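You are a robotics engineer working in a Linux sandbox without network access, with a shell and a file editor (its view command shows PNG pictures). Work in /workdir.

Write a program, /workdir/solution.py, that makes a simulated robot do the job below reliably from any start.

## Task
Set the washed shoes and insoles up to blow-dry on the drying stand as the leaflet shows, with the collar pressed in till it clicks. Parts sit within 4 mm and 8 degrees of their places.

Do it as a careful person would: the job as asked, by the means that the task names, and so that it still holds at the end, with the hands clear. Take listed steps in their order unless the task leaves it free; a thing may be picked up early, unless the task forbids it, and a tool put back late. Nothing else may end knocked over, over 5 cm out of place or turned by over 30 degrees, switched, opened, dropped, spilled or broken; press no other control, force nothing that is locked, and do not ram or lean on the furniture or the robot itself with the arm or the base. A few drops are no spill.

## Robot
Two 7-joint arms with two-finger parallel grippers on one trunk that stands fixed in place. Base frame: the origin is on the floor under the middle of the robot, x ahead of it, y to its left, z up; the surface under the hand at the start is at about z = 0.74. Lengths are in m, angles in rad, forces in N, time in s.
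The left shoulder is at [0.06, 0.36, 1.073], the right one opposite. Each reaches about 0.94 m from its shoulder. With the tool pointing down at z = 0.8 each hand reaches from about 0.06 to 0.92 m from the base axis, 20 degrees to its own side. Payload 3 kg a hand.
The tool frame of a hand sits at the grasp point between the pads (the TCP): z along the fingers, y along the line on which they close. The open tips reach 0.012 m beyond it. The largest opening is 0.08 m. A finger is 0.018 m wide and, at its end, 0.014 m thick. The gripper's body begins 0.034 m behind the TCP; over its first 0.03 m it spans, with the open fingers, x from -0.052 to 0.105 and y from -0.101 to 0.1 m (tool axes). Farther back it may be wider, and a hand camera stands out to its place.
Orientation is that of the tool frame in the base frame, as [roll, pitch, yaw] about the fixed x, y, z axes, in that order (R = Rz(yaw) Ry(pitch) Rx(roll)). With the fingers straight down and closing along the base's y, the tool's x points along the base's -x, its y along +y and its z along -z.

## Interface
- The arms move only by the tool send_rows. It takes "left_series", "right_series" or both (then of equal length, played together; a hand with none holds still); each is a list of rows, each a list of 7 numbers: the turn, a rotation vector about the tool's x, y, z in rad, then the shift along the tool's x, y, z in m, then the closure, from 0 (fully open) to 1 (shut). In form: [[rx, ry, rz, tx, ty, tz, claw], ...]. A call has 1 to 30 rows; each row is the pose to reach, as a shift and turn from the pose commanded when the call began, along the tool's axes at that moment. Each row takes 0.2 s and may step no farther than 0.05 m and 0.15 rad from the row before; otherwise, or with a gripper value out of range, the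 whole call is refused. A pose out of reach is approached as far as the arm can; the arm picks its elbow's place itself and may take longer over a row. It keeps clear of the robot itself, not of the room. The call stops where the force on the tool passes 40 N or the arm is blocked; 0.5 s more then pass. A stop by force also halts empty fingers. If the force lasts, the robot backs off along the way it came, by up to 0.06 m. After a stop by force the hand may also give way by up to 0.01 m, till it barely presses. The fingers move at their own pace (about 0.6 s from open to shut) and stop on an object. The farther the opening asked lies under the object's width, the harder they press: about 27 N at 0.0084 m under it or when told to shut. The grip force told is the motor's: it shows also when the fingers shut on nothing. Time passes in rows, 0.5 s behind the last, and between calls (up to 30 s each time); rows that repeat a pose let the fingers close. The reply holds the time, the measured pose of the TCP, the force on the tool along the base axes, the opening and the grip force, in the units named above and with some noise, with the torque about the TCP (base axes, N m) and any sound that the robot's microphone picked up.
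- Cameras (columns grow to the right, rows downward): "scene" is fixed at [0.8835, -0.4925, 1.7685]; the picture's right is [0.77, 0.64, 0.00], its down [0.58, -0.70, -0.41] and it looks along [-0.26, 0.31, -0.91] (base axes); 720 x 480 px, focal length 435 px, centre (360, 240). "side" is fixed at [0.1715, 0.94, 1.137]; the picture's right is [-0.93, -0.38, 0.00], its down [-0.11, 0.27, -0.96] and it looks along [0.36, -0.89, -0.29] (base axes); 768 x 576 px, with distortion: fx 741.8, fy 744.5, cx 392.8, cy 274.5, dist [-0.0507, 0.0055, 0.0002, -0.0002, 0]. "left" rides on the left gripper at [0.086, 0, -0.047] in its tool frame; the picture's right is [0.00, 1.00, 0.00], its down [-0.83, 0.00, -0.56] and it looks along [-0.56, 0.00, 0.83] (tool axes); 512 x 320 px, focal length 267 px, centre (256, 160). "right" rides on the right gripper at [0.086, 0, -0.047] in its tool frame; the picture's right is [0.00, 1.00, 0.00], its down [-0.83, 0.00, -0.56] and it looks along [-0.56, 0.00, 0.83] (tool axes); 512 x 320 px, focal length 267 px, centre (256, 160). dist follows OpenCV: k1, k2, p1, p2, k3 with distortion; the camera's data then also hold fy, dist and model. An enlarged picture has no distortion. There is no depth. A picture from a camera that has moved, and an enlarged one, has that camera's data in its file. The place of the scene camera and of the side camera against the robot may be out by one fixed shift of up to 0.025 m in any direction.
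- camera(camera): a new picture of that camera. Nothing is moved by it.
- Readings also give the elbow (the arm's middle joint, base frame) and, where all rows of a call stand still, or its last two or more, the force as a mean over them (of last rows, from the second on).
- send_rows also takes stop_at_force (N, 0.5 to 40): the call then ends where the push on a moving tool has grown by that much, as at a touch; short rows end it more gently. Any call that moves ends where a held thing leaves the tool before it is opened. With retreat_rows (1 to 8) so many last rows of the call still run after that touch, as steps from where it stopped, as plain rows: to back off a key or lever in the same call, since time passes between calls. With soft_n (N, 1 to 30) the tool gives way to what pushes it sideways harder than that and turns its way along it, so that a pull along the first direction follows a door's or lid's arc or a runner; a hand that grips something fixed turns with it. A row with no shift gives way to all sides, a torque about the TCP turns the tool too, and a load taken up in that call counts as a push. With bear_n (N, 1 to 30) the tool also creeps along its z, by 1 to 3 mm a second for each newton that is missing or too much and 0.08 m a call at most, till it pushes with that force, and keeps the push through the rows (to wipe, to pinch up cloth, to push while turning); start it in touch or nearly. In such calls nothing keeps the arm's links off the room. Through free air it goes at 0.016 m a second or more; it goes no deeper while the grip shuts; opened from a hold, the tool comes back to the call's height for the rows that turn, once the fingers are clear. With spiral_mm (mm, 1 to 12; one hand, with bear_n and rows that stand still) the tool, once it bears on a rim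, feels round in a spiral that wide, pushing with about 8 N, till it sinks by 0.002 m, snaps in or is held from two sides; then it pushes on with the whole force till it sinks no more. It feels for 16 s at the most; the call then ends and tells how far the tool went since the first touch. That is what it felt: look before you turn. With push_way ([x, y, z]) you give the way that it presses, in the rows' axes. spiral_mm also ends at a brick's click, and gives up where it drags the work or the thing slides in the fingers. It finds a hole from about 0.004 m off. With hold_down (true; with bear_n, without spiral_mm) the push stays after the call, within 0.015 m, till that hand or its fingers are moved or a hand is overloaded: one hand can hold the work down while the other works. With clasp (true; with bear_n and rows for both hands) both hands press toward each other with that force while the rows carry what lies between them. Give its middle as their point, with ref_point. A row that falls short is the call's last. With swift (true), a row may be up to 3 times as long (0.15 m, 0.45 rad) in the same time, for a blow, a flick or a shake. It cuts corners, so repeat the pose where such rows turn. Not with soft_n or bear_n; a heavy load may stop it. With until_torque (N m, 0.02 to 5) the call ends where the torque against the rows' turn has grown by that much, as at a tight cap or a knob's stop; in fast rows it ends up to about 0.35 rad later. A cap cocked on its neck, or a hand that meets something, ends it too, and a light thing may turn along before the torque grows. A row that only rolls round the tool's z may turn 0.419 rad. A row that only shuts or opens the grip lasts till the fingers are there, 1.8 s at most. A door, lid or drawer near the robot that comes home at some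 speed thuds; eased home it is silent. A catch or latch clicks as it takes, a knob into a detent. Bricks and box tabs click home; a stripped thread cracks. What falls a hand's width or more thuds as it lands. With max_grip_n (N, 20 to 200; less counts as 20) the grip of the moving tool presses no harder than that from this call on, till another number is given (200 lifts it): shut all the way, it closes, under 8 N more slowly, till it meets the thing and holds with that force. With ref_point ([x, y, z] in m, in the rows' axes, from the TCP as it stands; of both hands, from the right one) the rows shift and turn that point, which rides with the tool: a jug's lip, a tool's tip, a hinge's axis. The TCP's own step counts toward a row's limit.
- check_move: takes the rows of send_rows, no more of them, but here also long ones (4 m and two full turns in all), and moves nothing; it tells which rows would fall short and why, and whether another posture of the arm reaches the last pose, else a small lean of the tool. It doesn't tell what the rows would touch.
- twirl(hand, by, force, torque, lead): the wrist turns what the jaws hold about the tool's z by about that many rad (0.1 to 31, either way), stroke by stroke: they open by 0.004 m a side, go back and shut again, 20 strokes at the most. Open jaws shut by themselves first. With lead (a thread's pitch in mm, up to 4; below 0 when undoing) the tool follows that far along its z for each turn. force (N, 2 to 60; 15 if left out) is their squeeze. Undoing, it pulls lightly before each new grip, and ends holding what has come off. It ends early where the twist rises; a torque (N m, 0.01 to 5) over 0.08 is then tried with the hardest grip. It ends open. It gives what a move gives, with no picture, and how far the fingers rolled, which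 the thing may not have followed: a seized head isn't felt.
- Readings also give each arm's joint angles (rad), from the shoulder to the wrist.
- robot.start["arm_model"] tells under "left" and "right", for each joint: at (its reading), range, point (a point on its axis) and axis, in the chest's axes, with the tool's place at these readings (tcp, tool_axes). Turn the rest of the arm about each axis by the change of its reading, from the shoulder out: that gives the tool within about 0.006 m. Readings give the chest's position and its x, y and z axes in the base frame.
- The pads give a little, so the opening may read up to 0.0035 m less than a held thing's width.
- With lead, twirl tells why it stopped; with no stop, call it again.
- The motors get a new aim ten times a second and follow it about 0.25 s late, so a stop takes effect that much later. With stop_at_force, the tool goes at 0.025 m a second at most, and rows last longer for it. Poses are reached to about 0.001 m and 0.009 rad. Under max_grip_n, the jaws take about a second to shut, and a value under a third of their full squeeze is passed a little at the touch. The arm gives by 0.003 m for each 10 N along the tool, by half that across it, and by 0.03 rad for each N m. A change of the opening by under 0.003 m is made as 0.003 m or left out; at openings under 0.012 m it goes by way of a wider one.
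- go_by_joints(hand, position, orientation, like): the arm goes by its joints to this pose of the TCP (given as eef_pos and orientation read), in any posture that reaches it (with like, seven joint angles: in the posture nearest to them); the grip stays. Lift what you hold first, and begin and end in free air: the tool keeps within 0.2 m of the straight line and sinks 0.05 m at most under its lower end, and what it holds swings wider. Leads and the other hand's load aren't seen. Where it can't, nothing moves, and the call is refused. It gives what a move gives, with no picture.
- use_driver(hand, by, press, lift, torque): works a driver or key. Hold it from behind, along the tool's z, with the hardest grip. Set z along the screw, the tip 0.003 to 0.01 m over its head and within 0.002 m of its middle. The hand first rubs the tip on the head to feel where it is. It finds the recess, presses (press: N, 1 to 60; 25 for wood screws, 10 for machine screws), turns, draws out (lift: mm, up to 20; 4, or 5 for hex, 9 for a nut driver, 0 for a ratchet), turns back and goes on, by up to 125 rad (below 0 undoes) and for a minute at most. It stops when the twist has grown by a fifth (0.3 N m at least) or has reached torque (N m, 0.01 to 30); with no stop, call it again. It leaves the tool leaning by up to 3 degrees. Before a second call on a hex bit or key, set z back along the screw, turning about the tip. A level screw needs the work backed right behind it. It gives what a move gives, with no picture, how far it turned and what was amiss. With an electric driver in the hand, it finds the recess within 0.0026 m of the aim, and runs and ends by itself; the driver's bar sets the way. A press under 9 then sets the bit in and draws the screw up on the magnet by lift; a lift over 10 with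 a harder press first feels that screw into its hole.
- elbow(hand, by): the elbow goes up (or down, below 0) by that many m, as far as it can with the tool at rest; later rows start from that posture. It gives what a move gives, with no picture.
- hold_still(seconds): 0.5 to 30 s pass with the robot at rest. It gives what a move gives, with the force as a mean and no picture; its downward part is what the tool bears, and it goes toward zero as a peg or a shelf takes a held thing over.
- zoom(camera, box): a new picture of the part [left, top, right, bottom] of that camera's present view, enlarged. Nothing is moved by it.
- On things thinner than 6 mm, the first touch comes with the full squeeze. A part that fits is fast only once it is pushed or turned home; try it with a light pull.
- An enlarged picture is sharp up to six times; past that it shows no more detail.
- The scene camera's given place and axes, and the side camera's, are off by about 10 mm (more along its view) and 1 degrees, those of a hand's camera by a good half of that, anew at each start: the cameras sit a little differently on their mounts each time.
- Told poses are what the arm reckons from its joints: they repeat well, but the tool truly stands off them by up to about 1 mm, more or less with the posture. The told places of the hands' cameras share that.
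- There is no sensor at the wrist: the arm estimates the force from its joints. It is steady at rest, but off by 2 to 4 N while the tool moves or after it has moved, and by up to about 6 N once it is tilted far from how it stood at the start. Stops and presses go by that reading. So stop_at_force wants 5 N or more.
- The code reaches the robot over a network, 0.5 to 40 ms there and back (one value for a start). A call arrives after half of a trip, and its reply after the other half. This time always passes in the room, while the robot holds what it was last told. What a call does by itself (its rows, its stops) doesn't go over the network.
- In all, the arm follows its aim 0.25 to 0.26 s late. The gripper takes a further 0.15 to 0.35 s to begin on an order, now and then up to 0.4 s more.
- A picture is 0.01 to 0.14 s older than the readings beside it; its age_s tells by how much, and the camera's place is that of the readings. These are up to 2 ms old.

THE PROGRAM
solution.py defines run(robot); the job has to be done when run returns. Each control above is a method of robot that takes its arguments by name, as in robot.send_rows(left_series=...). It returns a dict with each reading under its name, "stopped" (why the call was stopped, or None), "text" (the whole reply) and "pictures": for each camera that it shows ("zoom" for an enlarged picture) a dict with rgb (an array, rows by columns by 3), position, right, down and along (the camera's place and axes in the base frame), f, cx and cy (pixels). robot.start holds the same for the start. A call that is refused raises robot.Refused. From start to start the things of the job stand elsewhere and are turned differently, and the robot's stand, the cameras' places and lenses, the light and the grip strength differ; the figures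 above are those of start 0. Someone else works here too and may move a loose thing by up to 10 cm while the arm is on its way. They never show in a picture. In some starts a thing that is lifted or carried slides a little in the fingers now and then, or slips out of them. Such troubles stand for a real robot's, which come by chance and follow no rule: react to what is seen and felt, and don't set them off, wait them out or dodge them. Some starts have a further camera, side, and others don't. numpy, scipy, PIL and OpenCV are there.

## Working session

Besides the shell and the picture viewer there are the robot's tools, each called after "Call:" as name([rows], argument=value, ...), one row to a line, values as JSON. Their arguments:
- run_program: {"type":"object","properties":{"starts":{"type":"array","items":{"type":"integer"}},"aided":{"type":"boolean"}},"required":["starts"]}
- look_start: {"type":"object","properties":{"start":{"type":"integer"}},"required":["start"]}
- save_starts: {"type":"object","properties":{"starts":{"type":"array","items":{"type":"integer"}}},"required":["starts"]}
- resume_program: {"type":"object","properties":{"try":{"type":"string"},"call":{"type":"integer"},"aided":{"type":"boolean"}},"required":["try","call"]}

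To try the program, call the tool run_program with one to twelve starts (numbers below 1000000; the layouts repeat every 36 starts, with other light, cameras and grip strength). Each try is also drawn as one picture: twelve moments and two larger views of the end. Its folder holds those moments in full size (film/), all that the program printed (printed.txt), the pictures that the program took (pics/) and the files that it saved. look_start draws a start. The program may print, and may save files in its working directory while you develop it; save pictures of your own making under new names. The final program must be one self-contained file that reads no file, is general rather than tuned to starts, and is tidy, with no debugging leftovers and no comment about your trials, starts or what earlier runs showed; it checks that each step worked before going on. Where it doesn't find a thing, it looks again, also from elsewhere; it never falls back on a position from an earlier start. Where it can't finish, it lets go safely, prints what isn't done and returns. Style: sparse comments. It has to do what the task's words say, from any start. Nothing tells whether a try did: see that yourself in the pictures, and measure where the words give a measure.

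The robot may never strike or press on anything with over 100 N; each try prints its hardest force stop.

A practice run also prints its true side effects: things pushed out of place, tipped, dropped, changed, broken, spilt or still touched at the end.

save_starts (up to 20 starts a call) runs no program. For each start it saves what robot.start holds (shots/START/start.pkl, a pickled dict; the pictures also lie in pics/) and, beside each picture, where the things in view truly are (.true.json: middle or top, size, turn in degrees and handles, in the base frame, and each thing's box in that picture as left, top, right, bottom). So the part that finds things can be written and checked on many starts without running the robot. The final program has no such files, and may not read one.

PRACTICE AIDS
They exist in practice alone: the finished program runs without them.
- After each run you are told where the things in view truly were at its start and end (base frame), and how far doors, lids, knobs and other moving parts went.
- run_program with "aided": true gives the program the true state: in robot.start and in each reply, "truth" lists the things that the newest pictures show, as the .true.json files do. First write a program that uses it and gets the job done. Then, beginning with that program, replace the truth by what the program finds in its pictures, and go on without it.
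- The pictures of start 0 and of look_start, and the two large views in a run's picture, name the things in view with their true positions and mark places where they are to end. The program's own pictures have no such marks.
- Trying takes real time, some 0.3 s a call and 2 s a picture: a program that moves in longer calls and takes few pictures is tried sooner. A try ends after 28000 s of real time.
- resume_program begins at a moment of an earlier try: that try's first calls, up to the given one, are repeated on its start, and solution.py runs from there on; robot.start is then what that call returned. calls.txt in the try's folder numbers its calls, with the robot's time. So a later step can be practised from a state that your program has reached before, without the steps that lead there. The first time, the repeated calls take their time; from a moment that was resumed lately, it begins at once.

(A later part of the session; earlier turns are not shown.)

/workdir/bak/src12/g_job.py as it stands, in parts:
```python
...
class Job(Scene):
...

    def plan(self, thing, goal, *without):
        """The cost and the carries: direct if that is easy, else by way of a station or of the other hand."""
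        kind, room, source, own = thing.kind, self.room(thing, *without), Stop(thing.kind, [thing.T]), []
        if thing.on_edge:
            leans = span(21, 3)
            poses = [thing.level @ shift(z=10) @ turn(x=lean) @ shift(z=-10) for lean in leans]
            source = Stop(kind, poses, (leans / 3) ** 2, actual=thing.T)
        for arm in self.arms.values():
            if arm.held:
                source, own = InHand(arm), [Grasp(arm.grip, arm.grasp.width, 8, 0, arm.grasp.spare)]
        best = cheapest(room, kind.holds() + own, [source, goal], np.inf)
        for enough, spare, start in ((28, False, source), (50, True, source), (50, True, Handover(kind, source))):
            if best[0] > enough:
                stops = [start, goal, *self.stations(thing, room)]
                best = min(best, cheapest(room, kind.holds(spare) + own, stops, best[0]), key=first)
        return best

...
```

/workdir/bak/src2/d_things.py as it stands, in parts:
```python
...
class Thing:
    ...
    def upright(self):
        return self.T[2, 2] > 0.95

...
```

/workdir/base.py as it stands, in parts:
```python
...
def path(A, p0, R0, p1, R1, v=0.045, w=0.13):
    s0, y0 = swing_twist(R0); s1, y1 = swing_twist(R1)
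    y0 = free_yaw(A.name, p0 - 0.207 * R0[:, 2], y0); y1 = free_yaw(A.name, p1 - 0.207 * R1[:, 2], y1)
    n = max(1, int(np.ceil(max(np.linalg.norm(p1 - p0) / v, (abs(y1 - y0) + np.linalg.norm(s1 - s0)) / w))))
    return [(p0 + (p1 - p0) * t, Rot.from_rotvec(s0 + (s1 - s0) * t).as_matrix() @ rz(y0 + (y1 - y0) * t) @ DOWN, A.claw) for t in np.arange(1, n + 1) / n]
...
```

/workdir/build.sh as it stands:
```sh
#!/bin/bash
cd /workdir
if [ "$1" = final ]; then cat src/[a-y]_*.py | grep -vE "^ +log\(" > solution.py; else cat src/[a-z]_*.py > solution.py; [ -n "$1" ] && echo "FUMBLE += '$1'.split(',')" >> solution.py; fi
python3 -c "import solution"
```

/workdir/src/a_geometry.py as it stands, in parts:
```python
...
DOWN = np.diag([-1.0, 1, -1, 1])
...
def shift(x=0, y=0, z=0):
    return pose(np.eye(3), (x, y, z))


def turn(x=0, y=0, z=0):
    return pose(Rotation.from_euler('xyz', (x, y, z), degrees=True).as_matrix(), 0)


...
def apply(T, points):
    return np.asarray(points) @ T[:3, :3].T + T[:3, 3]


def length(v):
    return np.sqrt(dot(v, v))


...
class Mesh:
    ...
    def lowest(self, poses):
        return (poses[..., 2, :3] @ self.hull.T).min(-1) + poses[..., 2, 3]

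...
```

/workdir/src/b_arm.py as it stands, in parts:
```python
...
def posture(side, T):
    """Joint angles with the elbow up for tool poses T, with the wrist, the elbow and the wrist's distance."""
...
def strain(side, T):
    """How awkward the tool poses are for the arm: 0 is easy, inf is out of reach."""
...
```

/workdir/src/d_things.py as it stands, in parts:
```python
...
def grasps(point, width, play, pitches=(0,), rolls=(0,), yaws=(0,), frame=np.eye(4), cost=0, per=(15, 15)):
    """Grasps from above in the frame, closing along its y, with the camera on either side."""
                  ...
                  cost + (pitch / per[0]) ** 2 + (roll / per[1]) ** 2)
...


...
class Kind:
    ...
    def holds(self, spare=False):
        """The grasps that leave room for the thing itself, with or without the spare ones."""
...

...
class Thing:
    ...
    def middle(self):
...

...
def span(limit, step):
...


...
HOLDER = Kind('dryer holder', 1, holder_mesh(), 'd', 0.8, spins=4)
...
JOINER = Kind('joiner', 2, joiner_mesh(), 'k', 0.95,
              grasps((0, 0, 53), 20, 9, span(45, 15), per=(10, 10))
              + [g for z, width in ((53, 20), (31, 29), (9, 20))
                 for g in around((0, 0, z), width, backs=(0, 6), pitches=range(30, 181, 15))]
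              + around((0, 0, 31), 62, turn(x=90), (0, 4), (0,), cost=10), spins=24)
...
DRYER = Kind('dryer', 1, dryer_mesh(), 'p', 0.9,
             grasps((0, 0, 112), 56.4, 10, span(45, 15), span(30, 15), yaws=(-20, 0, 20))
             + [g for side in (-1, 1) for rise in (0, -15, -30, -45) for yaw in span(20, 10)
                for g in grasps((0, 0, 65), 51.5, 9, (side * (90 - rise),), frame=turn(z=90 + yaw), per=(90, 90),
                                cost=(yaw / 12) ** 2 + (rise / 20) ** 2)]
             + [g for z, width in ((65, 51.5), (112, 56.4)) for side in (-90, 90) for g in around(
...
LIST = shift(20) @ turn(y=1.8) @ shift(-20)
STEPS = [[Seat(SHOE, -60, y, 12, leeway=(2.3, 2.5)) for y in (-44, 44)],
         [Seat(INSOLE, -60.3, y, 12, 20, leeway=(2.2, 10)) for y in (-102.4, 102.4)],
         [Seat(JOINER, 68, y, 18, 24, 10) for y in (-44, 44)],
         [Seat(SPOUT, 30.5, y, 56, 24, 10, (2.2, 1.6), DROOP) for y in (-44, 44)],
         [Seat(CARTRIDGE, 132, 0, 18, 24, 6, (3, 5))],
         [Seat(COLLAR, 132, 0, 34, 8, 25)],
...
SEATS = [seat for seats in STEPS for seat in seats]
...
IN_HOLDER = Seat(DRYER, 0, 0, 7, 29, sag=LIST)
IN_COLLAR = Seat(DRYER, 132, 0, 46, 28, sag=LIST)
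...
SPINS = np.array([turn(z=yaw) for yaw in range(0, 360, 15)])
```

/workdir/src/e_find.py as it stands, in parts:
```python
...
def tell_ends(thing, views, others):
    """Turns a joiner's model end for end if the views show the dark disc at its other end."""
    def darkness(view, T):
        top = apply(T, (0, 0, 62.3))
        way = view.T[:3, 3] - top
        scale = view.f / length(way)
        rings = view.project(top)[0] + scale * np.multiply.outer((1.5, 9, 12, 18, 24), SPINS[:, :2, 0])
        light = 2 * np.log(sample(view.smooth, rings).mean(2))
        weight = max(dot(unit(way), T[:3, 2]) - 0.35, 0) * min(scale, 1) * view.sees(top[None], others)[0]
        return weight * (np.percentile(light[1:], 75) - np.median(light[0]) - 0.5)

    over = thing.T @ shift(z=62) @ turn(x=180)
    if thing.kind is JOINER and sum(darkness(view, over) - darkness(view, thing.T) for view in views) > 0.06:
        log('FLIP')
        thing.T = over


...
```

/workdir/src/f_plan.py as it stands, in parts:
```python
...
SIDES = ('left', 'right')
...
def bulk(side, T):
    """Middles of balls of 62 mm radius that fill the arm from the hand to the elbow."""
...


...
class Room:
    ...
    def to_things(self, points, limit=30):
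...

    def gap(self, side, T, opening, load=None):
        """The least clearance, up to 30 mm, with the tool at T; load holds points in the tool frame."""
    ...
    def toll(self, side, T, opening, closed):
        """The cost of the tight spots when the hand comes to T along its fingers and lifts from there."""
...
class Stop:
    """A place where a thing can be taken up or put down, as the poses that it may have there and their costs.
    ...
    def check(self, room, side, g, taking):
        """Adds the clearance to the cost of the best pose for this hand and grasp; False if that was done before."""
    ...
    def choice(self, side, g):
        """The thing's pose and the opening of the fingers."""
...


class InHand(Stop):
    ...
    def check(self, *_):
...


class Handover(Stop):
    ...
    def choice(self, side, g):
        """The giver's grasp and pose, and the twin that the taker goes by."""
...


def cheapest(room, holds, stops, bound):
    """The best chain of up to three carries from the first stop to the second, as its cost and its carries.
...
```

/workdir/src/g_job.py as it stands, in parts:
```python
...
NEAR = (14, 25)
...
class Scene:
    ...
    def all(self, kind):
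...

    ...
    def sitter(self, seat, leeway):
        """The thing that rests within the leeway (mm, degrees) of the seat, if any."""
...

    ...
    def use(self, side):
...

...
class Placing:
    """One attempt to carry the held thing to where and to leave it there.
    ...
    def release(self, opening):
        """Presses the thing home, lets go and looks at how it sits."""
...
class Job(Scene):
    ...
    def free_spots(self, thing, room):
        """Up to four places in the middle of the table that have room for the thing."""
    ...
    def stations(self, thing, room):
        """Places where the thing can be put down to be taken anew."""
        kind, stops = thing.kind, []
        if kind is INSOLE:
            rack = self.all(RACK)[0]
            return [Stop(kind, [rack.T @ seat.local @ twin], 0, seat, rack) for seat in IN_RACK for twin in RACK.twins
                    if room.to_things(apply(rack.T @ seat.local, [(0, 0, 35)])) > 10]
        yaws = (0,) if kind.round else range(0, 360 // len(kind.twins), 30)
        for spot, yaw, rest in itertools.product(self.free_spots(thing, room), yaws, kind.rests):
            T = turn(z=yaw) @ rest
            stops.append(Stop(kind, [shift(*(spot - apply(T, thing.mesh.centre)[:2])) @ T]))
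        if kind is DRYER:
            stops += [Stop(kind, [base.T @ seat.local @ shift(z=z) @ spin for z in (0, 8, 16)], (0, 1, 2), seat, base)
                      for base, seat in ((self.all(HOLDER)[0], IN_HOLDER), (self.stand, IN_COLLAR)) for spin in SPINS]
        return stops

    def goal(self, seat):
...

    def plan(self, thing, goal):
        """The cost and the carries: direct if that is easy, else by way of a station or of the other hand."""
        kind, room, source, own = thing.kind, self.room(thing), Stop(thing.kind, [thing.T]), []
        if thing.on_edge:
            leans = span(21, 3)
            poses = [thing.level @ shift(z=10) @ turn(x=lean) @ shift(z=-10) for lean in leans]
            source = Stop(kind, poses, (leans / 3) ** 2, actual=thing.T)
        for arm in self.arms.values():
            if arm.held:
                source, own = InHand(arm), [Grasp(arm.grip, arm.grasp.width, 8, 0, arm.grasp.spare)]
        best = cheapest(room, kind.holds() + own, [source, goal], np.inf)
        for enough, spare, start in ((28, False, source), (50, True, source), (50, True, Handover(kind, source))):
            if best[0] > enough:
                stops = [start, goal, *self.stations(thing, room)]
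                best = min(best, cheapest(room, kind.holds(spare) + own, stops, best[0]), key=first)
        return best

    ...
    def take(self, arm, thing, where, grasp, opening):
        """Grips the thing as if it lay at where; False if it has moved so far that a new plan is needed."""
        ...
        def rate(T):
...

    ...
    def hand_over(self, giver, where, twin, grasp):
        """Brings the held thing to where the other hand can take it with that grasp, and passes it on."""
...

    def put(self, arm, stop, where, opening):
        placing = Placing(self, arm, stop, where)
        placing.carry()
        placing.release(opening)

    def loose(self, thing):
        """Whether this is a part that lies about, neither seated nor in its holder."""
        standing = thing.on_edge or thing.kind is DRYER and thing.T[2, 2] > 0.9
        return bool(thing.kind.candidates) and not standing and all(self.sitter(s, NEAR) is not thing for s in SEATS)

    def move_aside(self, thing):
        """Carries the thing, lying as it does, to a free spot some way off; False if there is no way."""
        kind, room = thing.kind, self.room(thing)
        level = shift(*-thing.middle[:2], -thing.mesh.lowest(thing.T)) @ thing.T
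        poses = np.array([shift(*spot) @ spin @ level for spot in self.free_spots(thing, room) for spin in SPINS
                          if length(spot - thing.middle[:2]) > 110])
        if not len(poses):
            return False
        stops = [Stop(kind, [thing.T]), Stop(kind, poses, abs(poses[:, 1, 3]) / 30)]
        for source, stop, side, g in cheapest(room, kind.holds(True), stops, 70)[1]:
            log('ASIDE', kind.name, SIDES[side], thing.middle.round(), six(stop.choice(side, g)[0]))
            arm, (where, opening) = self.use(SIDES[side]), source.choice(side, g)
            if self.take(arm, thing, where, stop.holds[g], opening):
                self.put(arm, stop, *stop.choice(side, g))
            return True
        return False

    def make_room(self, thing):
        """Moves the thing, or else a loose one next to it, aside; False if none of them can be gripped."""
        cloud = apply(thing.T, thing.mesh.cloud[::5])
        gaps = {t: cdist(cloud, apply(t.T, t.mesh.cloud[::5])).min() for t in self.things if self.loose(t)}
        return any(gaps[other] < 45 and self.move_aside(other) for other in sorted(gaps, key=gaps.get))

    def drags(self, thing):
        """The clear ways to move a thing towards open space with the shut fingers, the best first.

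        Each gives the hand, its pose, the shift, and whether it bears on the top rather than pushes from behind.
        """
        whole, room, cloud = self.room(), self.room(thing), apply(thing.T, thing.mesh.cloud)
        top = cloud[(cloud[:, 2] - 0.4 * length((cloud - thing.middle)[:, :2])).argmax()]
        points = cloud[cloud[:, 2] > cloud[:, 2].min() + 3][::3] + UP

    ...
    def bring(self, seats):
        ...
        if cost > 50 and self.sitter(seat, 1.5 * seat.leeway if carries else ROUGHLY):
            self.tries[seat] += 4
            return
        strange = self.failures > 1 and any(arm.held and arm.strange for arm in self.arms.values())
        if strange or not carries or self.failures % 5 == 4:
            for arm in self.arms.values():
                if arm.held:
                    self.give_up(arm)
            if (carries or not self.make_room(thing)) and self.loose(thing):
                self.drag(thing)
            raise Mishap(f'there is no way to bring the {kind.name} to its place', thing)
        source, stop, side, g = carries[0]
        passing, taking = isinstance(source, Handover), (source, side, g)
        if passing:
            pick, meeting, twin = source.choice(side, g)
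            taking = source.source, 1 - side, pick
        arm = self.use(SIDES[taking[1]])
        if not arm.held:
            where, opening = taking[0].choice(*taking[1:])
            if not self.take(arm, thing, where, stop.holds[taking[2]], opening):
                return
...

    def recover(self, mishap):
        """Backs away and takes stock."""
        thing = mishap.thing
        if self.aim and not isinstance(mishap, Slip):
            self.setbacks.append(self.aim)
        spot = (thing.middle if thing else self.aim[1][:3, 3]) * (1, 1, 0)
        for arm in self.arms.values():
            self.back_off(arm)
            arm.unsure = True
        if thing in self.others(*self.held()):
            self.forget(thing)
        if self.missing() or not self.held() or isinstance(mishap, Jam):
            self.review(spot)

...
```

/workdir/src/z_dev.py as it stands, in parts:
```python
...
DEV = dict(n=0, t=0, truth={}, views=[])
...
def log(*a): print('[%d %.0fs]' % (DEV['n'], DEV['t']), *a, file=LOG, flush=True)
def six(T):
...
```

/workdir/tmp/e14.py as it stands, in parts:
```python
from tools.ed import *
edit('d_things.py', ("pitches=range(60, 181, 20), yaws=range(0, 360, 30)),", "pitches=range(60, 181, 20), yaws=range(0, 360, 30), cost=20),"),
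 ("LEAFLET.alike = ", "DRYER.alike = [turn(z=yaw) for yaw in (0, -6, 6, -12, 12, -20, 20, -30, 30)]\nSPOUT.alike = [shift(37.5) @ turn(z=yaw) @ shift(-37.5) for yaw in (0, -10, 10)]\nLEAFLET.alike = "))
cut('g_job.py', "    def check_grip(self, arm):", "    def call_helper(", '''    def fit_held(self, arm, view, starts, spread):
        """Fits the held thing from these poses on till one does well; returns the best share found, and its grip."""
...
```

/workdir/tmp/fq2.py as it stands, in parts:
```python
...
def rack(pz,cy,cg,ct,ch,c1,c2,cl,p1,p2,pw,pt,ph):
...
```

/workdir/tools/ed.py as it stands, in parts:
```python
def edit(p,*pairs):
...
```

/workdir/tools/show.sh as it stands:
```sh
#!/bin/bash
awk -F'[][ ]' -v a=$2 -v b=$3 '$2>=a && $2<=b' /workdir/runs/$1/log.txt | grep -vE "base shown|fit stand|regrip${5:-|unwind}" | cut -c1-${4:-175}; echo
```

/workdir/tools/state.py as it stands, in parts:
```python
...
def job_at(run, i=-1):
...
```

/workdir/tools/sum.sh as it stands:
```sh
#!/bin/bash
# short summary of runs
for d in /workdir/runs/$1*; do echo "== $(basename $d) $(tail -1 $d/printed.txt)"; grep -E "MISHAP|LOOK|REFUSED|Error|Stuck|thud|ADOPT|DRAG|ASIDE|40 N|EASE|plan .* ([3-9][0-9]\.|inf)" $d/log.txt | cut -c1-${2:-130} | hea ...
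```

```bash
cd /workdir; cat > tmp/e1.py <<'E'
import sys; sys.path.insert(0,'/workdir')
from tools.ed import *
edit('e_find.py',
('''    """Turns a joiner's model end for end if the views show the dark disc at its other end."""''',
 '''    """Turns a joiner's model end for end if the dark disc shows at its other end; in doubt it stands upright."""'''),
('''    over = thing.T @ shift(z=62) @ turn(x=180)
    if thing.kind is JOINER and sum(darkness(view, over) - darkness(view, thing.T) for view in views) > 0.06:''',
'''    over, least = thing.T @ shift(z=62) @ turn(x=180), -0.02 if thing.T[2, 2] < -0.9 else 0.06
    if thing.kind is JOINER and sum(darkness(view, over) - darkness(view, thing.T) for view in views) > least:'''))
edit('d_things.py',("grasps((0, 0, 53), 20, 9, span(45, 15), per=(10, 10))","grasps((0, 0, 53), 20, 9, span(45, 5), per=(10, 10))"))
edit('g_job.py',
('''    def plan(self, thing, goal):''','''    def plan(self, thing, goal, *without):'''),
('''thing.kind, self.room(thing), Stop(thing.kind, [thing.T]), []''','''thing.kind, self.room(thing, *without), Stop(thing.kind, [thing.T]), []'''),
('''            if (carries or not self.make_room(thing)) and self.loose(thing):''','''            if (carries or not self.make_room(thing, self.goal(seat))) and self.loose(thing):'''))
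cut('g_job.py','    def loose(self, thing):','        if not len(poses):','''    def idle(self, thing):
        """Whether this is a part that is neither seated nor in the rack."""
        seated = any(self.sitter(seat, NEAR) is thing for seat in SEATS)
        return bool(thing.kind.candidates) and not (seated or thing.on_edge)

    def loose(self, thing):
        return self.idle(thing) and not (thing.kind is DRYER and thing.T[2, 2] > 0.9)

    def move_aside(self, thing):
        """Lays the thing down on a free spot some way off, as it lies if it is loose; False if there is no way."""
        kind, room = thing.kind, self.room(thing)
        levels = [shift(*-apply(T, thing.mesh.centre)[:2], -thing.mesh.lowest(T)) @ T
                  for T in ([thing.T] if self.loose(thing) else kind.rests)]
        poses = np.array([shift(*spot) @ spin @ level for spot in self.free_spots(thing, room) for spin in SPINS
                          for level in levels if length(spot - thing.middle[:2]) > 110])
''')
cut('g_job.py','    def make_room(self, thing):','    def drags(','''    def make_room(self, thing, goal):
        """Moves aside the thing, a loose part next to it or one that is in the arm's way; False if none can be."""
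        cloud = apply(thing.T, thing.mesh.cloud[::5])
        gaps = {t: cdist(cloud, apply(t.T, t.mesh.cloud[::5])).min() for t in self.things if self.idle(t)}
        for other in sorted(gaps, key=gaps.get):
            if gaps[other] < 45 and self.loose(other) or self.plan(thing, goal, other)[1]:
                if self.move_aside(other):
                    return True
        return False

''')
E
python3 tmp/e1.py && ./build.sh; cat > tmp/j5.py <<'E'
from tools.state import *
import time
job=job_at('065_start30'); S.DEV['job']=job; job.built_in={}; job.lost=[]
th=max(job.all(JOINER),key=lambda t:t.middle[0]); th.T=shift(928.3,-293)
seat=[s for s in STEPS[2] if not job.sitter(s,NEAR)][0]
t=time.time(); print(job.plan(th,job.goal(seat)),time.time()-t)
c,car=job.plan(th,job.goal(seat),job.all(DRYER)[0]); print(c,[(s,six(b.holds[g].T@DOWN)) for a,b,s,g in car],time.time()-t)
job.use=lambda s: job.arms[s]
job.take=lambda arm,thing,where,grasp,opening: print('take',thing.kind.name,six(grasp.T@DOWN),six(where@grasp.T@DOWN))
print(job.make_room(th,job.goal(seat)),time.time()-t)
E
./py tmp/j5.py
```

```text
(inf, []) 1.9625563621520996
46.11566351491085 [(np.int64(1), array([  0.,   0.,  53.,   0., -40.,   0.])), (np.int64(0), array([ 0.,  0., 53.,  0.,  0.,  0.]))] 3.726240634918213
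False 15.114380598068237
```

```bash
cd /workdir; cat > tmp/j6.py <<'E'
from tools.state import *
import time
job=job_at('065_start30'); S.DEV['job']=job; job.built_in={}; job.lost=[]
th=job.all(DRYER)[0]; room=job.room(th); print(th.mesh.radius, job.free_spots(th,room))
for t in job.things: print(t.kind.name,t.middle.round())
src=Stop(DRYER,[th.T]); holds=DRYER.holds(True); src.rate(holds)
for side in (0,1):
  for g in range(len(holds)):
    if np.isfinite(src.costs[0,side,g]):
        src.check(room,side,g,True)
        if np.isfinite(src.costs[0,side,g]): print(side,six(holds[g].T@DOWN),holds[g].spare,round(holds[g].cost,1),src.costs[0,side,g].round(1))
E
./py tmp/j6.py | awk 'NR<16 || !/ 112\. .*False/' | head -70
```

```text
103.29893034535621 [(420, 0), (555, 225), (420, 135), (555, 360)]
leaflet [933. -43. 132.]
stand [662. -90.  21.]
insole rack [749. 243.  20.]
shoe [622. -28.  46.]
shoe [710. -32.  46.]
insole [562. -27.  43.]
insole [766. -40.  43.]
spout [ 412. -144.   29.]
spout [ 505. -511.   29.]
cartridge [ 587. -357.   11.]
collar [ 507. -344.   20.]
dryer [ 718. -383.   77.]
joiner [ 703. -159.   49.]
dryer holder [ 717. -338.   18.]
joiner [ 929. -293.   31.]
1 [  2.2  -4.4 116.9   0.  -45.  117. ] True 5.3 1.5
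1 [  2.2  -4.4 116.9   0.   45.  -63. ] True 5.3 1.5
```

```bash
cd /workdir; cat > tmp/j7.py <<'E'
from tools.state import *
import time
job=job_at('065_start30'); S.DEV['job']=job; job.built_in={}; job.lost=[]
th=max(job.all(JOINER),key=lambda t:t.middle[0]); th.T=shift(928.3,-293)
seat=[s for s in STEPS[2] if not job.sitter(s,NEAR)][0]
d=job.all(DRYER)[0]; H=job.all(HOLDER)[0]; T0=d.T
for yaw in range(0,360,30):
    d.T=T0
    P=shift(*H.T[:3,3])@IN_HOLDER.local@turn(z=yaw)
    c2,_=cheapest(job.room(d),DRYER.holds(),[Stop(DRYER,[T0]),Stop(DRYER,[P],0,IN_HOLDER,H)],70)
    d.T=P@LIST
    c,car=job.plan(th,job.goal(seat)); 
    if car:
        a,b,s,g=car[0]; w,o=a.choice(s,g); T=w@b.holds[g].T
        print(yaw,round(c2,1),round(c,1),len(car),six(b.holds[g].T@DOWN),six(T@DOWN),o,[round(job.room(th).gap('right',T@shift(z=-k),o),1) for k in (0,20,50,85)], posture('right',T)[3].round(), posture('right',T)[0])
    else: print(yaw,round(c2,1),c)
E
./py tmp/j7.py | sed 's/np.float64//g'
```

```text
0 12.2 inf
30 12.2 inf
60 12.3 inf
90 12.3 inf
120 12.3 inf
150 12.2 inf
180 12.2 inf
210 12.1 inf
240 12.1 inf
270 12.1 inf
300 12.1 inf
330 12.2 inf
```

```bash
cd /workdir; cat > tmp/j8.py <<'E'
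from tools.state import *
job=job_at('065_start30'); S.DEV['job']=job
th=max(job.all(JOINER),key=lambda t:t.middle[0]); th.T=shift(928.3,-293)
d=job.all(DRYER)[0]; d.T=shift(717,-337,7)@turn(z=150)@LIST
room=job.room(th); res=[]
for z,head,pitch,flip in itertools.product((53,58),range(15,75,3),range(20,65,3),(0,180)):
    T=shift(928.3,-293,z)@turn(z=head)@turn(y=-pitch)@DOWN@turn(z=flip)
    s=strain('right',T)
    if np.isfinite(s):
        g=room.gap('right',T,32); b=bulk('right',T)
        if g>-3: res.append((round(g,1),z,head,pitch,flip,round(float(s),1),round(float(room.toll('right',T,32,20)),1),round(room.to_things(b[2:],92)-62),*b[2].round(), posture('right',T)[3].round()))
for r in sorted(res,reverse=True)[:10]: print(tuple(map(float,r)))
E
./py tmp/j8.py
```

```text
(3.6, 58.0, 42.0, 35.0, 0.0, 3.2, 6.0, 4.0, 762.0, -341.0, 202.0, 715.0)
(1.5, 58.0, 45.0, 38.0, 0.0, 3.2, 10.0, 2.0, 761.0, -346.0, 199.0, 714.0)
(0.4, 58.0, 48.0, 41.0, 0.0, 3.5, inf, 0.0, 762.0, -353.0, 197.0, 715.0)
(0.2, 58.0, 39.0, 35.0, 0.0, 2.6, inf, 0.0, 759.0, -336.0, 200.0, 712.0)
(-2.3, 58.0, 42.0, 38.0, 0.0, 2.6, inf, -2.0, 758.0, -340.0, 197.0, 711.0)
(-2.9, 58.0, 36.0, 32.0, 0.0, 2.9, inf, 4.0, 761.0, -332.0, 203.0, 713.0)
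```

```bash
cd /workdir; cat > tmp/j9.py <<'E'
from tools.state import *
import time
job=job_at('065_start30'); S.DEV['job']=job; job.built_in={}; job.lost=[]
thing=job.all(DRYER)[0]; room=job.room(thing); kind=DRYER
levels = [shift(*-apply(T, thing.mesh.centre)[:2], -thing.mesh.lowest(T)) @ T for T in kind.rests]
poses = np.array([shift(*spot) @ spin @ level for spot in job.free_spots(thing, room) for spin in SPINS for level in levels])
t=time.time()
c,car=job.plan(thing,Stop(kind, poses, abs(poses[:, 1, 3]) / 30)); print(c,time.time()-t)
for a,b,s,g in car:
    w,o=b.choice(s,g); print(type(a).__name__,SIDES[s],six(b.holds[g].T@DOWN),six(w),six(w@b.holds[g].T@DOWN),b.seat and b.base.kind.name)
E
./py tmp/j9.py
```

```text
28.562801112018537 1.8179931640625
Stop right [  0.   0. 112.   0.   0. 160.] [ 656.2 -222.    46.    -0.     0.  -167.7] [ 656.2 -222.   158.     0.    -0.    -7.7] stand
Stop right [   0.    0.   65. -100.   90.    0.] [338.5  -2.5  20.   84.9   6.1  60. ] [394.8 -34.3  25.7  -3.9   5.1 150.5] None
```

```bash
cd /workdir; cat > tmp/e1.py <<'E'
import sys; sys.path.insert(0,'/workdir')
from tools.ed import *
edit('g_job.py',
('''            stops += [Stop(kind, [base.T @ seat.local @ shift(z=z) @ spin for z in (0, 8, 16)], (0, 1, 2), seat, base)
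                      for base, seat in ((self.all(HOLDER)[0], IN_HOLDER), (self.stand, IN_COLLAR)) for spin in SPINS]
''','''            sockets = [(self.all(HOLDER)[0], IN_HOLDER)] + [(self.stand, IN_COLLAR)] * self.clicked
            stops += [Stop(kind, [base.T @ seat.local @ shift(z=z) @ spin for z in (0, 8, 16)], (0, 1, 2), seat, base)
                      for base, seat in sockets for spin in SPINS]
'''))
E
python3 tmp/e1.py && ./build.sh; sed -i 's/job.lost=\[\]/job.lost=[]; job.sounds=[]/' tmp/j9.py; ./py tmp/j9.py
```

```text
44.999898162162744 21.253511667251587
Handover left [   0.    0.   65. -100.   90.    0.] [ 501.5    2.5   20.    84.9    6.1 -120. ] [445.2  34.3  25.7  -3.9   5.1 -29.5] None
```

```bash
cd /workdir; grep -h "plan .*Handover" runs/0[3-6]*/log.txt | awk '{print $4}' | sort | uniq -c; cat > tmp/e1.py <<'E'
import sys; sys.path.insert(0,'/workdir')
from tools.ed import *
cut('g_job.py','    def move_aside(self, thing):','    def make_room(','''    def move_aside(self, thing):
        """Lays the thing down on a free spot some way off, as it lies if it is loose; False if there is no way."""
        kind, room = thing.kind, self.room(thing)
        levels = [shift(*-apply(T, thing.mesh.centre)[:2], -thing.mesh.lowest(T)) @ T
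                  for T in ([thing.T] if self.loose(thing) else kind.rests)]
        poses = np.array([shift(*spot) @ spin @ level for spot in self.free_spots(thing, room) for spin in SPINS
                          for level in levels if length(spot - thing.middle[:2]) > 110])
        for _ in range(5 if len(poses) else 0):
            cost, carries = self.plan(thing, Stop(kind, poses, abs(poses[:, 1, 3]) / 30))
            log('ASIDE', kind.name, thing.middle.round(), round(cost, 1), len(carries))
            if cost > 90:
                break
            if self.carry(thing, *carries[0]) and len(carries) == 1:
                return True
        return False

''')
cut('g_job.py','''        source, stop, side, g = carries[0]
        passing''','    def recover(','''        self.carry(thing, *carries[0])

''')
edit('g_job.py',('''    def put(self, arm, stop, where, opening):
        placing = Placing(self, arm, stop, where)
        placing.carry()
        placing.release(opening)
''','''    def put(self, arm, stop, where, opening):
        if stop.seat in self.tries and len(stop.poses) < 0:
            pass
        placing = Placing(self, arm, stop, where)
        placing.carry()
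        placing.release(opening)

    def carry(self, thing, source, stop, side, g):
        """Works on one carry of a plan; False if it has to be planned anew, as it does after a handover."""
        passing, taking = isinstance(source, Handover), (source, side, g)
        if passing:
            pick, meeting, twin = source.choice(side, g)
            taking = source.source, 1 - side, pick
        arm = self.use(SIDES[taking[1]])
        if not arm.held:
            where, opening = taking[0].choice(*taking[1:])
            if not self.take(arm, thing, where, stop.holds[taking[2]], opening):
                return False
        if passing:
            self.hand_over(arm, meeting, twin, stop.holds[g])
        else:
            self.put(arm, stop, *stop.choice(side, g))
        return not passing
'''),
('''        if stop.seat in self.tries and len(stop.poses) < 0:
            pass
''','''        if stop.seat in SEATS:
            self.tries[stop.seat] += 1
'''))
E
python3 tmp/e1.py && ./build.sh; grep -n "def bring" -A36 src/g_job.py | tail -16
```

```text
     11 collar
     20 dryer
     47 insole
     29 joiner
     14 spout
792-            return
793-        strange = self.failures > 1 and any(arm.held and arm.strange for arm in self.arms.values())
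794-        if strange or not carries or self.failures % 5 == 4:
795-            for arm in self.arms.values():
796-                if arm.held:
797-                    self.give_up(arm)
798-            if (carries or not self.make_room(thing, self.goal(seat))) and self.loose(thing):
799-                self.drag(thing)
800-            raise Mishap(f'there is no way to bring the {kind.name} to its place', thing)
801-        self.carry(thing, *carries[0])
802-
803-    def recover(self, mishap):
804-        """Backs away and takes stock."""
805-        thing = mishap.thing
806-        if self.aim and not isinstance(mishap, Slip):
807-            self.setbacks.append(self.aim)
```

Call:
run_program(starts=[30,66], aided=true)

```text
start 30: the program ran to its end; ended at 1012 s after 707 calls; force stops 0; side effects: none; picture: runs/066_start30/film.png
truly, at the start (base frame, m): drying stand middle [0.662, -0.09, 0.761], turned -93.0 degrees; washed green shoe middle [0.386, 0.125, 0.774], turned -154.0 degrees; washed insole middle [0.729, 0.241, 0.782], turned -85.0 degrees; pipe joiner middle [0.928, -0.293, 0.771], turned -167.0 degrees; air spout middle [0.505, -0.511, 0.768], turned 129.0 degrees; washed green shoe middle [0.637, 0.218, 0.774], turned -85.0 degrees; washed insole middle [0.769, 0.244, 0.782], turned -85.0 degrees; pipe joiner middle [0.442, -0.246, 0.771], turned -148.0 degrees; air spout middle [0.412, -0.144, 0.768], turned -1.0 degrees; scent cartridge middle [0.586, -0.357, 0.751], turned 10.0 degrees; travel hair dryer middle [0.718, -0.382, 0.817], turned -89.0 degrees; dryer collar middle [0.507, -0.344, 0.76], turned -177.0 degrees; wooden insole holder middle [0.751, 0.243, 0.76], turned -85.0 degrees; leaflet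 middle [0.93, -0.042, 0.873], turned -89.0 degrees; wooden dryer holder middle [0.717, -0.337, 0.758], turned -89.0 degrees
truly, at the end (base frame, m): drying stand middle [0.662, -0.09, 0.761], turned -93.0 degrees; washed green shoe middle [0.709, -0.032, 0.786], turned -92.0 degrees; washed insole middle [0.561, -0.027, 0.784], turned -93.0 degrees; pipe joiner middle [0.615, -0.155, 0.789], turned 167.0 degrees; air spout middle [0.705, -0.12, 0.822], turned -92.0 degrees; washed green shoe middle [0.622, -0.029, 0.786], turned -93.0 degrees; washed insole middle [0.765, -0.034, 0.784], turned -93.0 degrees; pipe joiner middle [0.703, -0.159, 0.789], turned -149.0 degrees; air spout middle [0.618, -0.116, 0.822], turned -94.0 degrees; scent cartridge middle [0.656, -0.222, 0.769], turned 87.0 degrees; travel hair dryer middle [0.654, -0.267, 0.855], turned -93.0 degrees; dryer collar middle [0.656, -0.222, 0.794], turned -156.0 degrees; wooden dryer holder middle [0.717, -0.337, 0.758], turned -89.0 degrees
All parts are in place.
sho 1.6/0/0 sho 1.1/1/0 ins 2.3/0/5 ins 2.0/0/3 joi 1.2/0/2 joi 1.3/0/3 spo 4.0/-1/4 spo 3.8/1/4 car 0.5/0/0 col 0.4/0/0 dry 2.5/0/2
real 578 robot 1012 calls 706 q3 1.17

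start 66: the program ran to its end; ended at 1231 s after 836 calls; force stops 0; side effects: none; picture: runs/066_start66/film.png
truly, at the start (base frame, m): drying stand middle [0.662, -0.09, 0.761], turned -93.0 degrees; washed green shoe middle [0.386, 0.124, 0.774], turned -154.0 degrees; washed insole middle [0.729, 0.241, 0.782], turned -85.0 degrees; pipe joiner middle [0.928, -0.293, 0.771], turned -167.0 degrees; air spout middle [0.505, -0.511, 0.768], turned 129.0 degrees; washed green shoe middle [0.637, 0.218, 0.774], turned -85.0 degrees; washed insole middle [0.769, 0.244, 0.782], turned -85.0 degrees; pipe joiner middle [0.442, -0.246, 0.771], turned -148.0 degrees; air spout middle [0.412, -0.145, 0.768], turned -1.0 degrees; scent cartridge middle [0.586, -0.357, 0.751], turned 10.0 degrees; travel hair dryer middle [0.717, -0.382, 0.817], turned -89.0 degrees; dryer collar middle [0.507, -0.344, 0.76], turned -177.0 degrees; wooden dryer holder middle [0.717, -0.337, 0.758], turned -89.0 degrees; wooden insole holder middle [0.751, 0.243, 0.76], turned -85.0 degrees
truly, at the end (base frame, m): drying stand middle [0.662, -0.09, 0.761], turned -93.0 degrees; washed green shoe middle [0.709, -0.033, 0.786], turned -93.0 degrees; washed insole middle [0.561, -0.026, 0.784], turned -93.0 degrees; pipe joiner middle [0.615, -0.156, 0.789], turned 100.0 degrees; air spout middle [0.706, -0.12, 0.822], turned -94.0 degrees; washed green shoe middle [0.621, -0.03, 0.786], turned -93.0 degrees; washed insole middle [0.768, -0.034, 0.784], turned -93.0 degrees; pipe joiner middle [0.703, -0.16, 0.789], turned -149.0 degrees; air spout middle [0.617, -0.116, 0.822], turned -93.0 degrees; scent cartridge middle [0.656, -0.222, 0.769], turned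 87.0 degrees; travel hair dryer middle [0.654, -0.267, 0.855], turned -92.0 degrees; dryer collar middle [0.656, -0.222, 0.794], turned -151.0 degrees; wooden dryer holder middle [0.706, -0.341, 0.758], turned -87.0 degrees
All parts are in place.
sho 2.0/0/0 sho 0.8/0/0 ins 2.4/0/3 ins 1.2/0/4 joi 0.6/0/2 joi 0.5/0/3 spo 3.3/0/4 spo 3.7/-1/4 car 0.7/0/0 col 0.6/0/0 dry 3.1/1/3
real 705 robot 1231 calls 835 q3 1.17
```

```bash
cd /workdir; tools/sum.sh 066 150 20; grep -E "TAKE|PUT|ASIDE|plan|STOP [a-z]" runs/066_start66/log.txt | sed -n '/ASIDE/,$p' | cut -c1-175 | head -70
```

```text
== 066_start30 real 578 robot 1012 calls 706 q3 1.17
[112 156s] ADOPT
[118 161s] ADOPT
[241 323s] plan joiner inf 0 []
[241 323s] ASIDE joiner [ 929. -293.   31.] inf 0
[241 323s] ASIDE dryer [ 718. -383.   77.] 45.0 1
[260 378s] ADOPT
[274 407s] ASIDE dryer [534. -43. 171.] 12.4 1
[296 444s] MISHAP there is no way to bring the joiner to its place
[329 499s] plan joiner 46.5 2 Stop
== 066_start66 real 705 robot 1231 calls 835 q3 1.17
[64 107s] MISHAP the shoe is not where it was
[330 455s] plan joiner inf 0 []
[330 455s] ASIDE joiner [ 928. -294.   31.] inf 0
[330 455s] ASIDE dryer [ 717. -383.   77.] 60.2 1
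[347 508s] ADOPT
[361 536s] ASIDE dryer [447.  -6. 164.] 21.0 1
[384 577s] MISHAP there is no way to bring the joiner to its place
[457 693s] plan joiner 35.7 2 Stop
[635 938s] ADOPT
[330 455s] ASIDE joiner [ 928. -294.   31.] inf 0
[330 455s] ASIDE dryer [ 717. -383.   77.] 60.2 1
[330 455s] TAKE right dryer grasp [   0.     0.   112.    15.5   14.5 -156. ] opening 76.4 tool [ 716.2 -342.7  120.8   14.2   12.3  114.5]
[361 536s] ASIDE dryer [447.  -6. 164.] 21.0 1
[361 536s] PUT [338.5   2.5  20.  -84.9   6.1 -60. ] tool [394.9  34.3  25.3 -13.9  -5.1  29.5] F [-0.1  0.7  0.2]
[380 574s]   rows {'stop_at_force': 7} F [ 0.7  0.1 -0.1] gap 0.0518 STOP stopped in row 2 (left hand): FORCE []
[420 639s] plan insole 18.4 1 Stop
[423 653s] TAKE left insole grasp [30.  0. 48.  0. 15.  0.] opening 20 tool [560.2 -60.1  60.    3.1  15.  -91.6]
[436 669s] PUT [562.1 -26.9  12.    3.    0.  -92.8] tool [557.9 -56.9  60.5   3.1  15.  -92. ] F [-2.1 -0.6 -0.5]
[452 690s]   rows {'stop_at_force': 7} F [-1.3  1.3  0.2] gap 0.0036 STOP stopped in row 2 (left hand): FORCE []
[457 693s] plan joiner 35.7 2 Stop
[460 702s] TAKE right joiner grasp [ 5.8  0.  54.6  0.  75.   0. ] opening 38 tool [ 923.5 -299.9   54.6    0.    75.  -125.8]
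[474 722s] PUT [645. 180.   0.   0.   0. 180.] tool [639.1 180.   54.6   0.   75.  180. ] F [-1.  -3.2  0.2]
[495 753s] plan joiner 12.0 1 Stop
[501 765s] TAKE left joiner grasp [ 0.  0. 53.  0.  0.  0.] opening 38 tool [646.9 180.   53.   -0.   -0.  -60. ]
[513 780s] PUT [ 614.9 -157.    18.     0.     0.   -92.9] tool [ 614.9 -157.    71.4    0.     0.   -92.9] F [-0.7  0.2  0.4]
[529 798s]   rows {'stop_at_force': 6} F [-2.1  0.3  2.1] gap 0.0191 STOP stopped in row 10 (left hand): FORCE []
[536 807s] plan spout 12.2 1 Stop
[539 815s] TAKE right spout grasp [  17.    0.   47.    0.    0. -180.] opening 40 tool [ 493.4 -497.2   47.     0.    -0.   -51.9]
[552 829s] PUT [ 705.3 -122.3   56.     0.     0.   -92.9] tool [ 704.4 -139.3  103.5   -0.    -0.    87.1] F [-1.4  1.6  0.2]
[576 859s] plan spout 12.2 1 Stop
[579 867s] TAKE left spout grasp [17.  0. 47.  0.  0.  0.] opening 40 tool [ 428.8 -144.9   47.     0.     0.    -0.6]
[593 886s] PUT [ 616.3 -120.7   56.     0.     0.   -92.7] tool [ 615.5 -137.7  103.     0.     0.   -92.7] F [-0.4 -0.2  0.9]
[615 911s] plan cartridge 24.1 1 Stop
[618 918s] TAKE right cartridge grasp [ 0.  0. 22.  0.  0.  0.] opening 21.8 tool [ 585.7 -357.5   22.     0.     0.    10.1]
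[630 933s] PUT [ 656.1 -221.9   18.    -0.    -0.    87.2] tool [ 656.1 -221.9   40.4   -0.    -0.    87.2] F [-1.4 -1.3 -0.1]
[641 946s]   rows {'stop_at_force': 7} F [-3.1 -0.2 -0.2] gap 0.005 STOP stopped in row 6 (right hand): FORCE []
[645 950s] plan collar 12.1 1 Stop
[645 950s] TAKE right collar grasp [ 0.  0. 30.  0.  0.  0.] opening 74 tool [ 505.8 -345.1   30.     0.     0.    45. ]
[656 963s] PUT [ 654.9 -223.5   34.    -0.    -0.    72.2] tool [ 654.9 -223.5   63.8   -0.    -0.    72.2] F [-2.4 -0.2  1.7]
[672 980s]   rows {'stop_at_force': 7} F [-2.  -0.1  1. ] gap 0.054 STOP stopped in row 2 (right hand): FORCE []
[677 986s] plan dryer 28.9 2 Stop
[677 986s] TAKE right dryer grasp [  0.   0.  65. 100.  90.   0.] opening 69.5 tool [ 394.3   33.2   25.9    3.9    5.3 -148.8]
[690 1006s] PUT [ 655.2 -223.5   46.     0.    -0.    12.1] tool [ 655.2 -223.4  111.    87.9   90.     0. ] F [-1.4  3.  -1. ]
[715 1051s]   rows {'stop_at_force': 7} F [-0.1 -1.5  2.4] gap 0.0515 STOP stopped in row 7 (right hand): FORCE []
[720 1055s] plan dryer 12.2 1 Stop
[723 1064s] TAKE right dryer grasp [  0.   0. 112.   0.   0. 160.] opening 76.4 tool [ 659.3 -221.2  158.2    0.8   -1.8  172.1]
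[738 1086s] PUT [ 655.8 -223.4   46.     0.     0.   -92.8] tool [ 656.1 -223.   156.8   -0.2    0.6   66.8] F [-0.5  0.1 -0.1]
[752 1106s]   rows {'stop_at_force': 7} F [-1.8 -0.5 -2. ] gap 0.0554 STOP stopped in row 7 (right hand): FORCE []
[780 1151s] plan spout 12.0 1 Stop
[784 1163s] TAKE left spout grasp [17.  0. 47.  0.  0.  0.] opening 40 tool [ 617.1 -133.8  101.6   -1.9   -4.   -93.7]
[798 1180s] PUT [ 615.6 -120.4   56.     0.     0.   -92.7] tool [ 614.6 -137.9  101.6   -0.3    1.3  -92.1] F [-0.2  1.   0.7]
[806 1186s]   rows {'stop_at_force': 7} F [-1.6 -0.2  0.2] gap 0.0205 STOP stopped in row 2 (left hand): FORCE []
```

View /workdir/runs/066_start66/film.png

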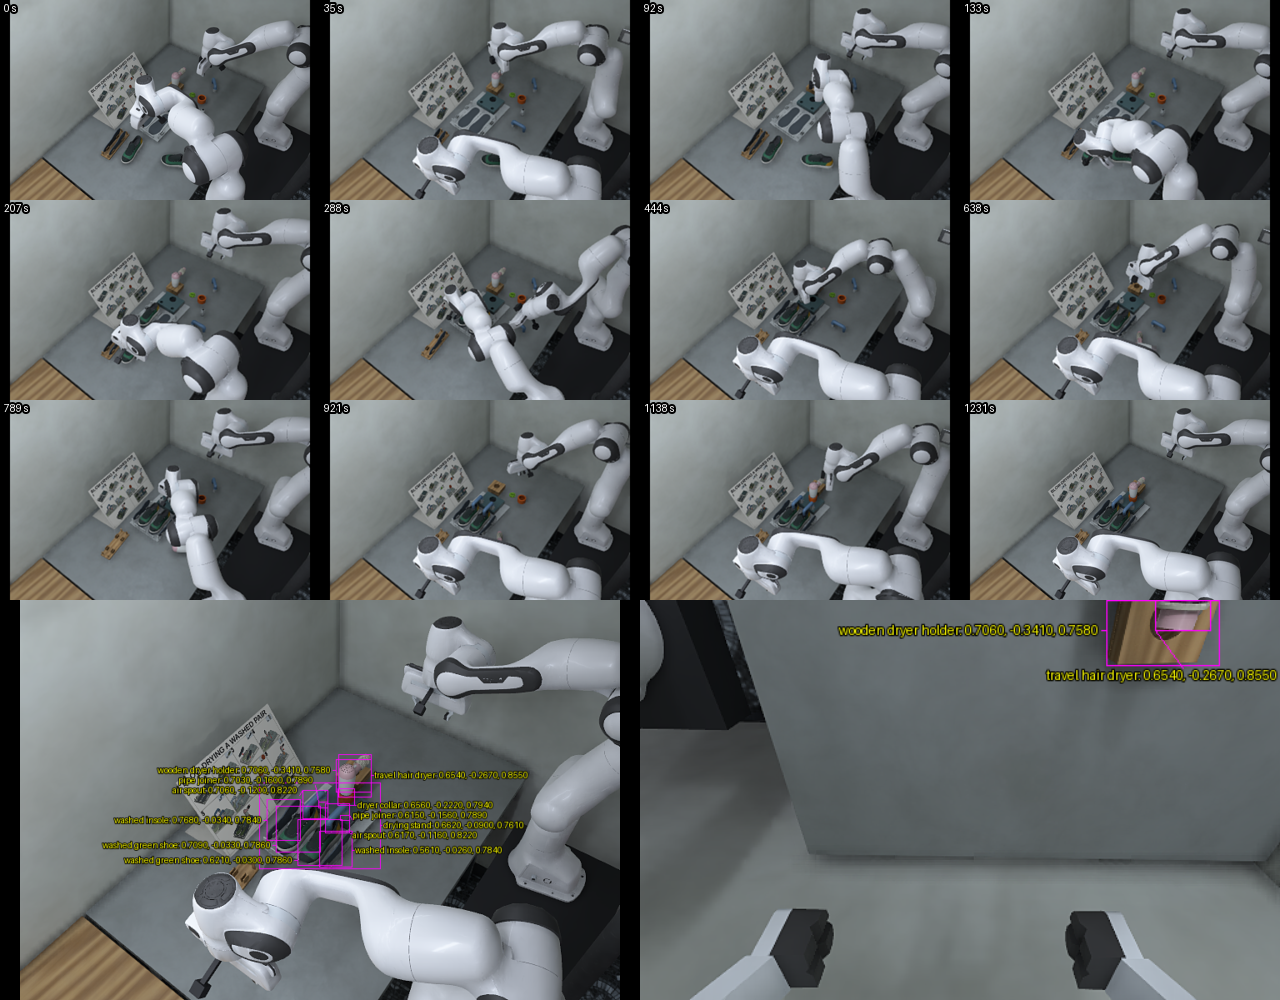

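```bash
cd /workdir; grep -E "holder" runs/066_start66/log.txt | cut -c1-150; tools/show.sh 066_start66 330 362 170 | grep -v "grip dryer"; tools/show.sh 066_start66 457 495 170;  tools/show.sh 066_start30 329 372 170
```

```text
[34 46s] find dryer holder 0.48 [ 744.7  273.9   -0.     0.    -0.  -153.5]
[34 46s] find dryer holder 0.5 [748.  217.2  -0.    0.   -0.   32.7]
[34 46s] find dryer holder 1.44 [ 716.7 -339.5    0.     0.    -0.     0.5]
[94 150s]  fit dryer holder 2 q 0.97 [ 716.1 -337.6    0.    -0.    -0.     0.8] moved 0.1 0.1
[347 508s] TRUTH off wooden dryer holder 10.7 [ 706. -341.   18.] -87.0 0
[769 1131s]  fit dryer holder 3 q 0.52 [ 717.5 -341.5    0.    -0.    -0.     2.4] moved 4.1 1.7
[820 1204s]  fit dryer holder 3 q 0.98 [ 705.6 -340.7    0.     0.    -0.     2.2] moved 5.0 0.4
[330 455s]  fit joiner 1 q 0.94 [ 702.2 -162.8   18.    -0.    -0.    57.2] moved 0.6 0.0
[330 455s] placed [  0.6  -0.    0.    0.   -0.  150. ] [0.6 0. ] truth-est [ 1.9  0.3 -0. ] tilt 0/0
[330 455s] plan joiner inf 0 []
[330 455s] ASIDE joiner [ 928. -294.   31.] inf 0
[330 455s] ASIDE dryer [ 717. -383.   77.] 60.2 1
[330 455s] TAKE right dryer grasp [   0.     0.   112.    15.5   14.5 -156. ] opening 76.4 tool [ 716.2 -342.7  120.8   14.2   12.3  114.5]
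[333 489s]  fit dryer 1 q 0.81 [ 716.7 -338.2    8.9    0.3    2.5  -89. ] moved 0.4 0.1
[335 490s]  fit dryer 1 q 0.77 [ 716.8 -338.4    8.9    0.3    2.5  -88.9] moved 0.2 0.1
[341 499s]   open right 0 -> gap 58.0 F [-0.3  1.2  3.7] q [ 0.01  0.67  0.09  1.62 -0.39  1.04 -1.66]
[347 508s] TRUTH off wooden dryer holder 10.7 [ 706. -341.   18.] -87.0 0
[347 508s] ADOPT
[355 523s]   open left 0 -> gap 51.8 F [-1.9  1.3  1.9] q [ 0.46  0.15  0.37  2.53  0.95 -0.09 -0.89]
[356 524s]   open right 76.4 -> gap 76.7 F [-3.1  0.1  0.8] q [ 0.42  0.67  0.02  1.55  0.67  1.75 -1.47]
[361 536s] ASIDE dryer [447.  -6. 164.] 21.0 1
[361 536s] PUT [338.5   2.5  20.  -84.9   6.1 -60. ] tool [394.9  34.3  25.3 -13.9  -5.1  29.5] F [-0.1  0.7  0.2]

[457 693s]  fit insole 2 q 0.58 [561.2 -23.9  11.9  -1.8  -0.1 -94.6] moved 2.8 2.5
[457 693s]  fit insole 2 q 0.87 [562.2 -24.9  12.    1.7  -0.  -93.3] moved 1.7 3.4
[457 693s] placed [-0.9 -1.   0.   1.7 -0.  -0.4] [1.2 1.7] truth-est [ 1.3 -0.2  0.7] tilt 3/2
[457 693s] plan joiner 35.7 2 Stop
[460 702s] TAKE right joiner grasp [ 5.8  0.  54.6  0.  75.   0. ] opening 38 tool [ 923.5 -299.9   54.6    0.    75.  -125.8]
[465 713s]  fit joiner 1 q 0.90 [ 927.5 -295.2   -0.    -0.    -0.   -20.8] moved 0.7 0.0
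[467 714s]  fit joiner 1 q 0.89 [ 927.7 -294.8   -0.    -0.    -0.   -20.8] moved 0.5 0.0
[473 722s]   open right 0 -> gap 18.7 F [-1.  -3.2  0.2] q [-0.12  1.5   0.15  0.62  1.47  0.93  1.09]
[474 722s]  grip joiner q 0.93 delta [-0.1 -0.   0.9 -0.  -0.4 -0.1]
[474 722s] PUT [645. 180.   0.   0.   0. 180.] tool [639.1 180.   54.6   0.   75.  180. ] F [-1.  -3.2  0.2]
[492 749s] touch: left 0.5
[492 749s] put: left 0.5
[493 750s]   open right 30.7 -> gap 30.6 F [-1.9 -1.1  0.5] q [ 1.07  1.09 -0.27  1.37 -1.79  0.8  -0.62]
[495 753s]  fit joiner 1 q 0.88 [ 646.9  180.     0.     0.    -0.  -180. ] moved 1.9 0.0
[495 753s] plan joiner 12.0 1 Stop

[329 499s]  fit shoe 3 q 0.78 [623.6 -27.9  12.    0.   -0.  -93.6] moved 0.9 0.4
[329 499s]  fit shoe 3 q 0.84 [711.  -31.   12.   -0.   -0.  -92.9] moved 1.0 0.7
[329 499s]  fit insole 3 q 0.90 [564.4 -27.5  12.1   5.2  -0.  -92.7] moved 1.2 1.8
[329 499s]  fit insole 3 q 0.78 [768.4 -33.9  12.1   1.1  -0.  -91.3] moved 1.4 2.3
[329 499s]  fit insole 3 q 0.89 [767.2 -33.7  12.2   1.2   0.  -93. ] moved 3.1 3.8
[329 499s]  fit joiner 3 q 0.87 [ 703.7 -159.8   18.    -0.     0.    57.3] moved 0.7 0.0
[329 499s] plan joiner 46.5 2 Stop
[329 499s] TAKE right joiner grasp [  0.   0.  53.  -0. -40. 180.] opening 38 tool [ 929.3 -293.1   53.    -0.   -40.    45.7]
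[332 507s]  fit joiner 1 q 0.91 [ 929.4 -292.3    0.     0.     0.    75.7] moved 0.8 0.0
[334 508s]  fit joiner 1 q 0.76 [ 931.8 -289.     0.     0.     0.    75.7] moved 4.1 0.0
[336 509s]  fit joiner 1 q 0.89 [ 929.7 -292.4    0.     0.     0.    75.7] moved 4.0 0.0
[338 510s]  fit joiner 1 q 0.79 [ 930.9 -290.5    0.     0.     0.    75.7] moved 2.3 0.0
[344 518s]   open right 0 -> gap 19.2 F [ 1.1 -2.2  1.6] q [ 0.01  1.42  0.05  0.63  0.7   0.69 -1.26]
[345 518s]  grip joiner q 0.87 delta [ 2.9  0.  -2.4 -0.4  1.3  0.4]
[345 518s] PUT [ 555.  270.    0.    0.    0. -120.] tool [554.9 269.9  53.2   0.  -40.   60. ] F [ 1.1 -2.2  1.6]
[361 539s]   rows {'stop_at_force': 7} F [ 0.8 -1.9  4.2] gap 0.0192 STOP stopped in row 2 (right hand): FORCE []
[361 539s] touch: left 1.0
[361 539s] put: left 1.0
[362 540s]   open right 31.2 -> gap 31.2 F [ 0.  -1.7  3.2] q [ 0.87  1.04  0.14  1.45  0.62 -0.04 -0.79]
[364 542s]  fit joiner 1 q 0.93 [ 553.3  266.6   -0.     0.    -0.  -120. ] moved 3.8 0.0
[364 542s] plan joiner 12.0 1 Stop
[369 554s] TAKE left joiner grasp [ 0.  0. 53.  0.  0.  0.] opening 38 tool [553.3 266.6  53.   -0.   -0.  -60. ]
```

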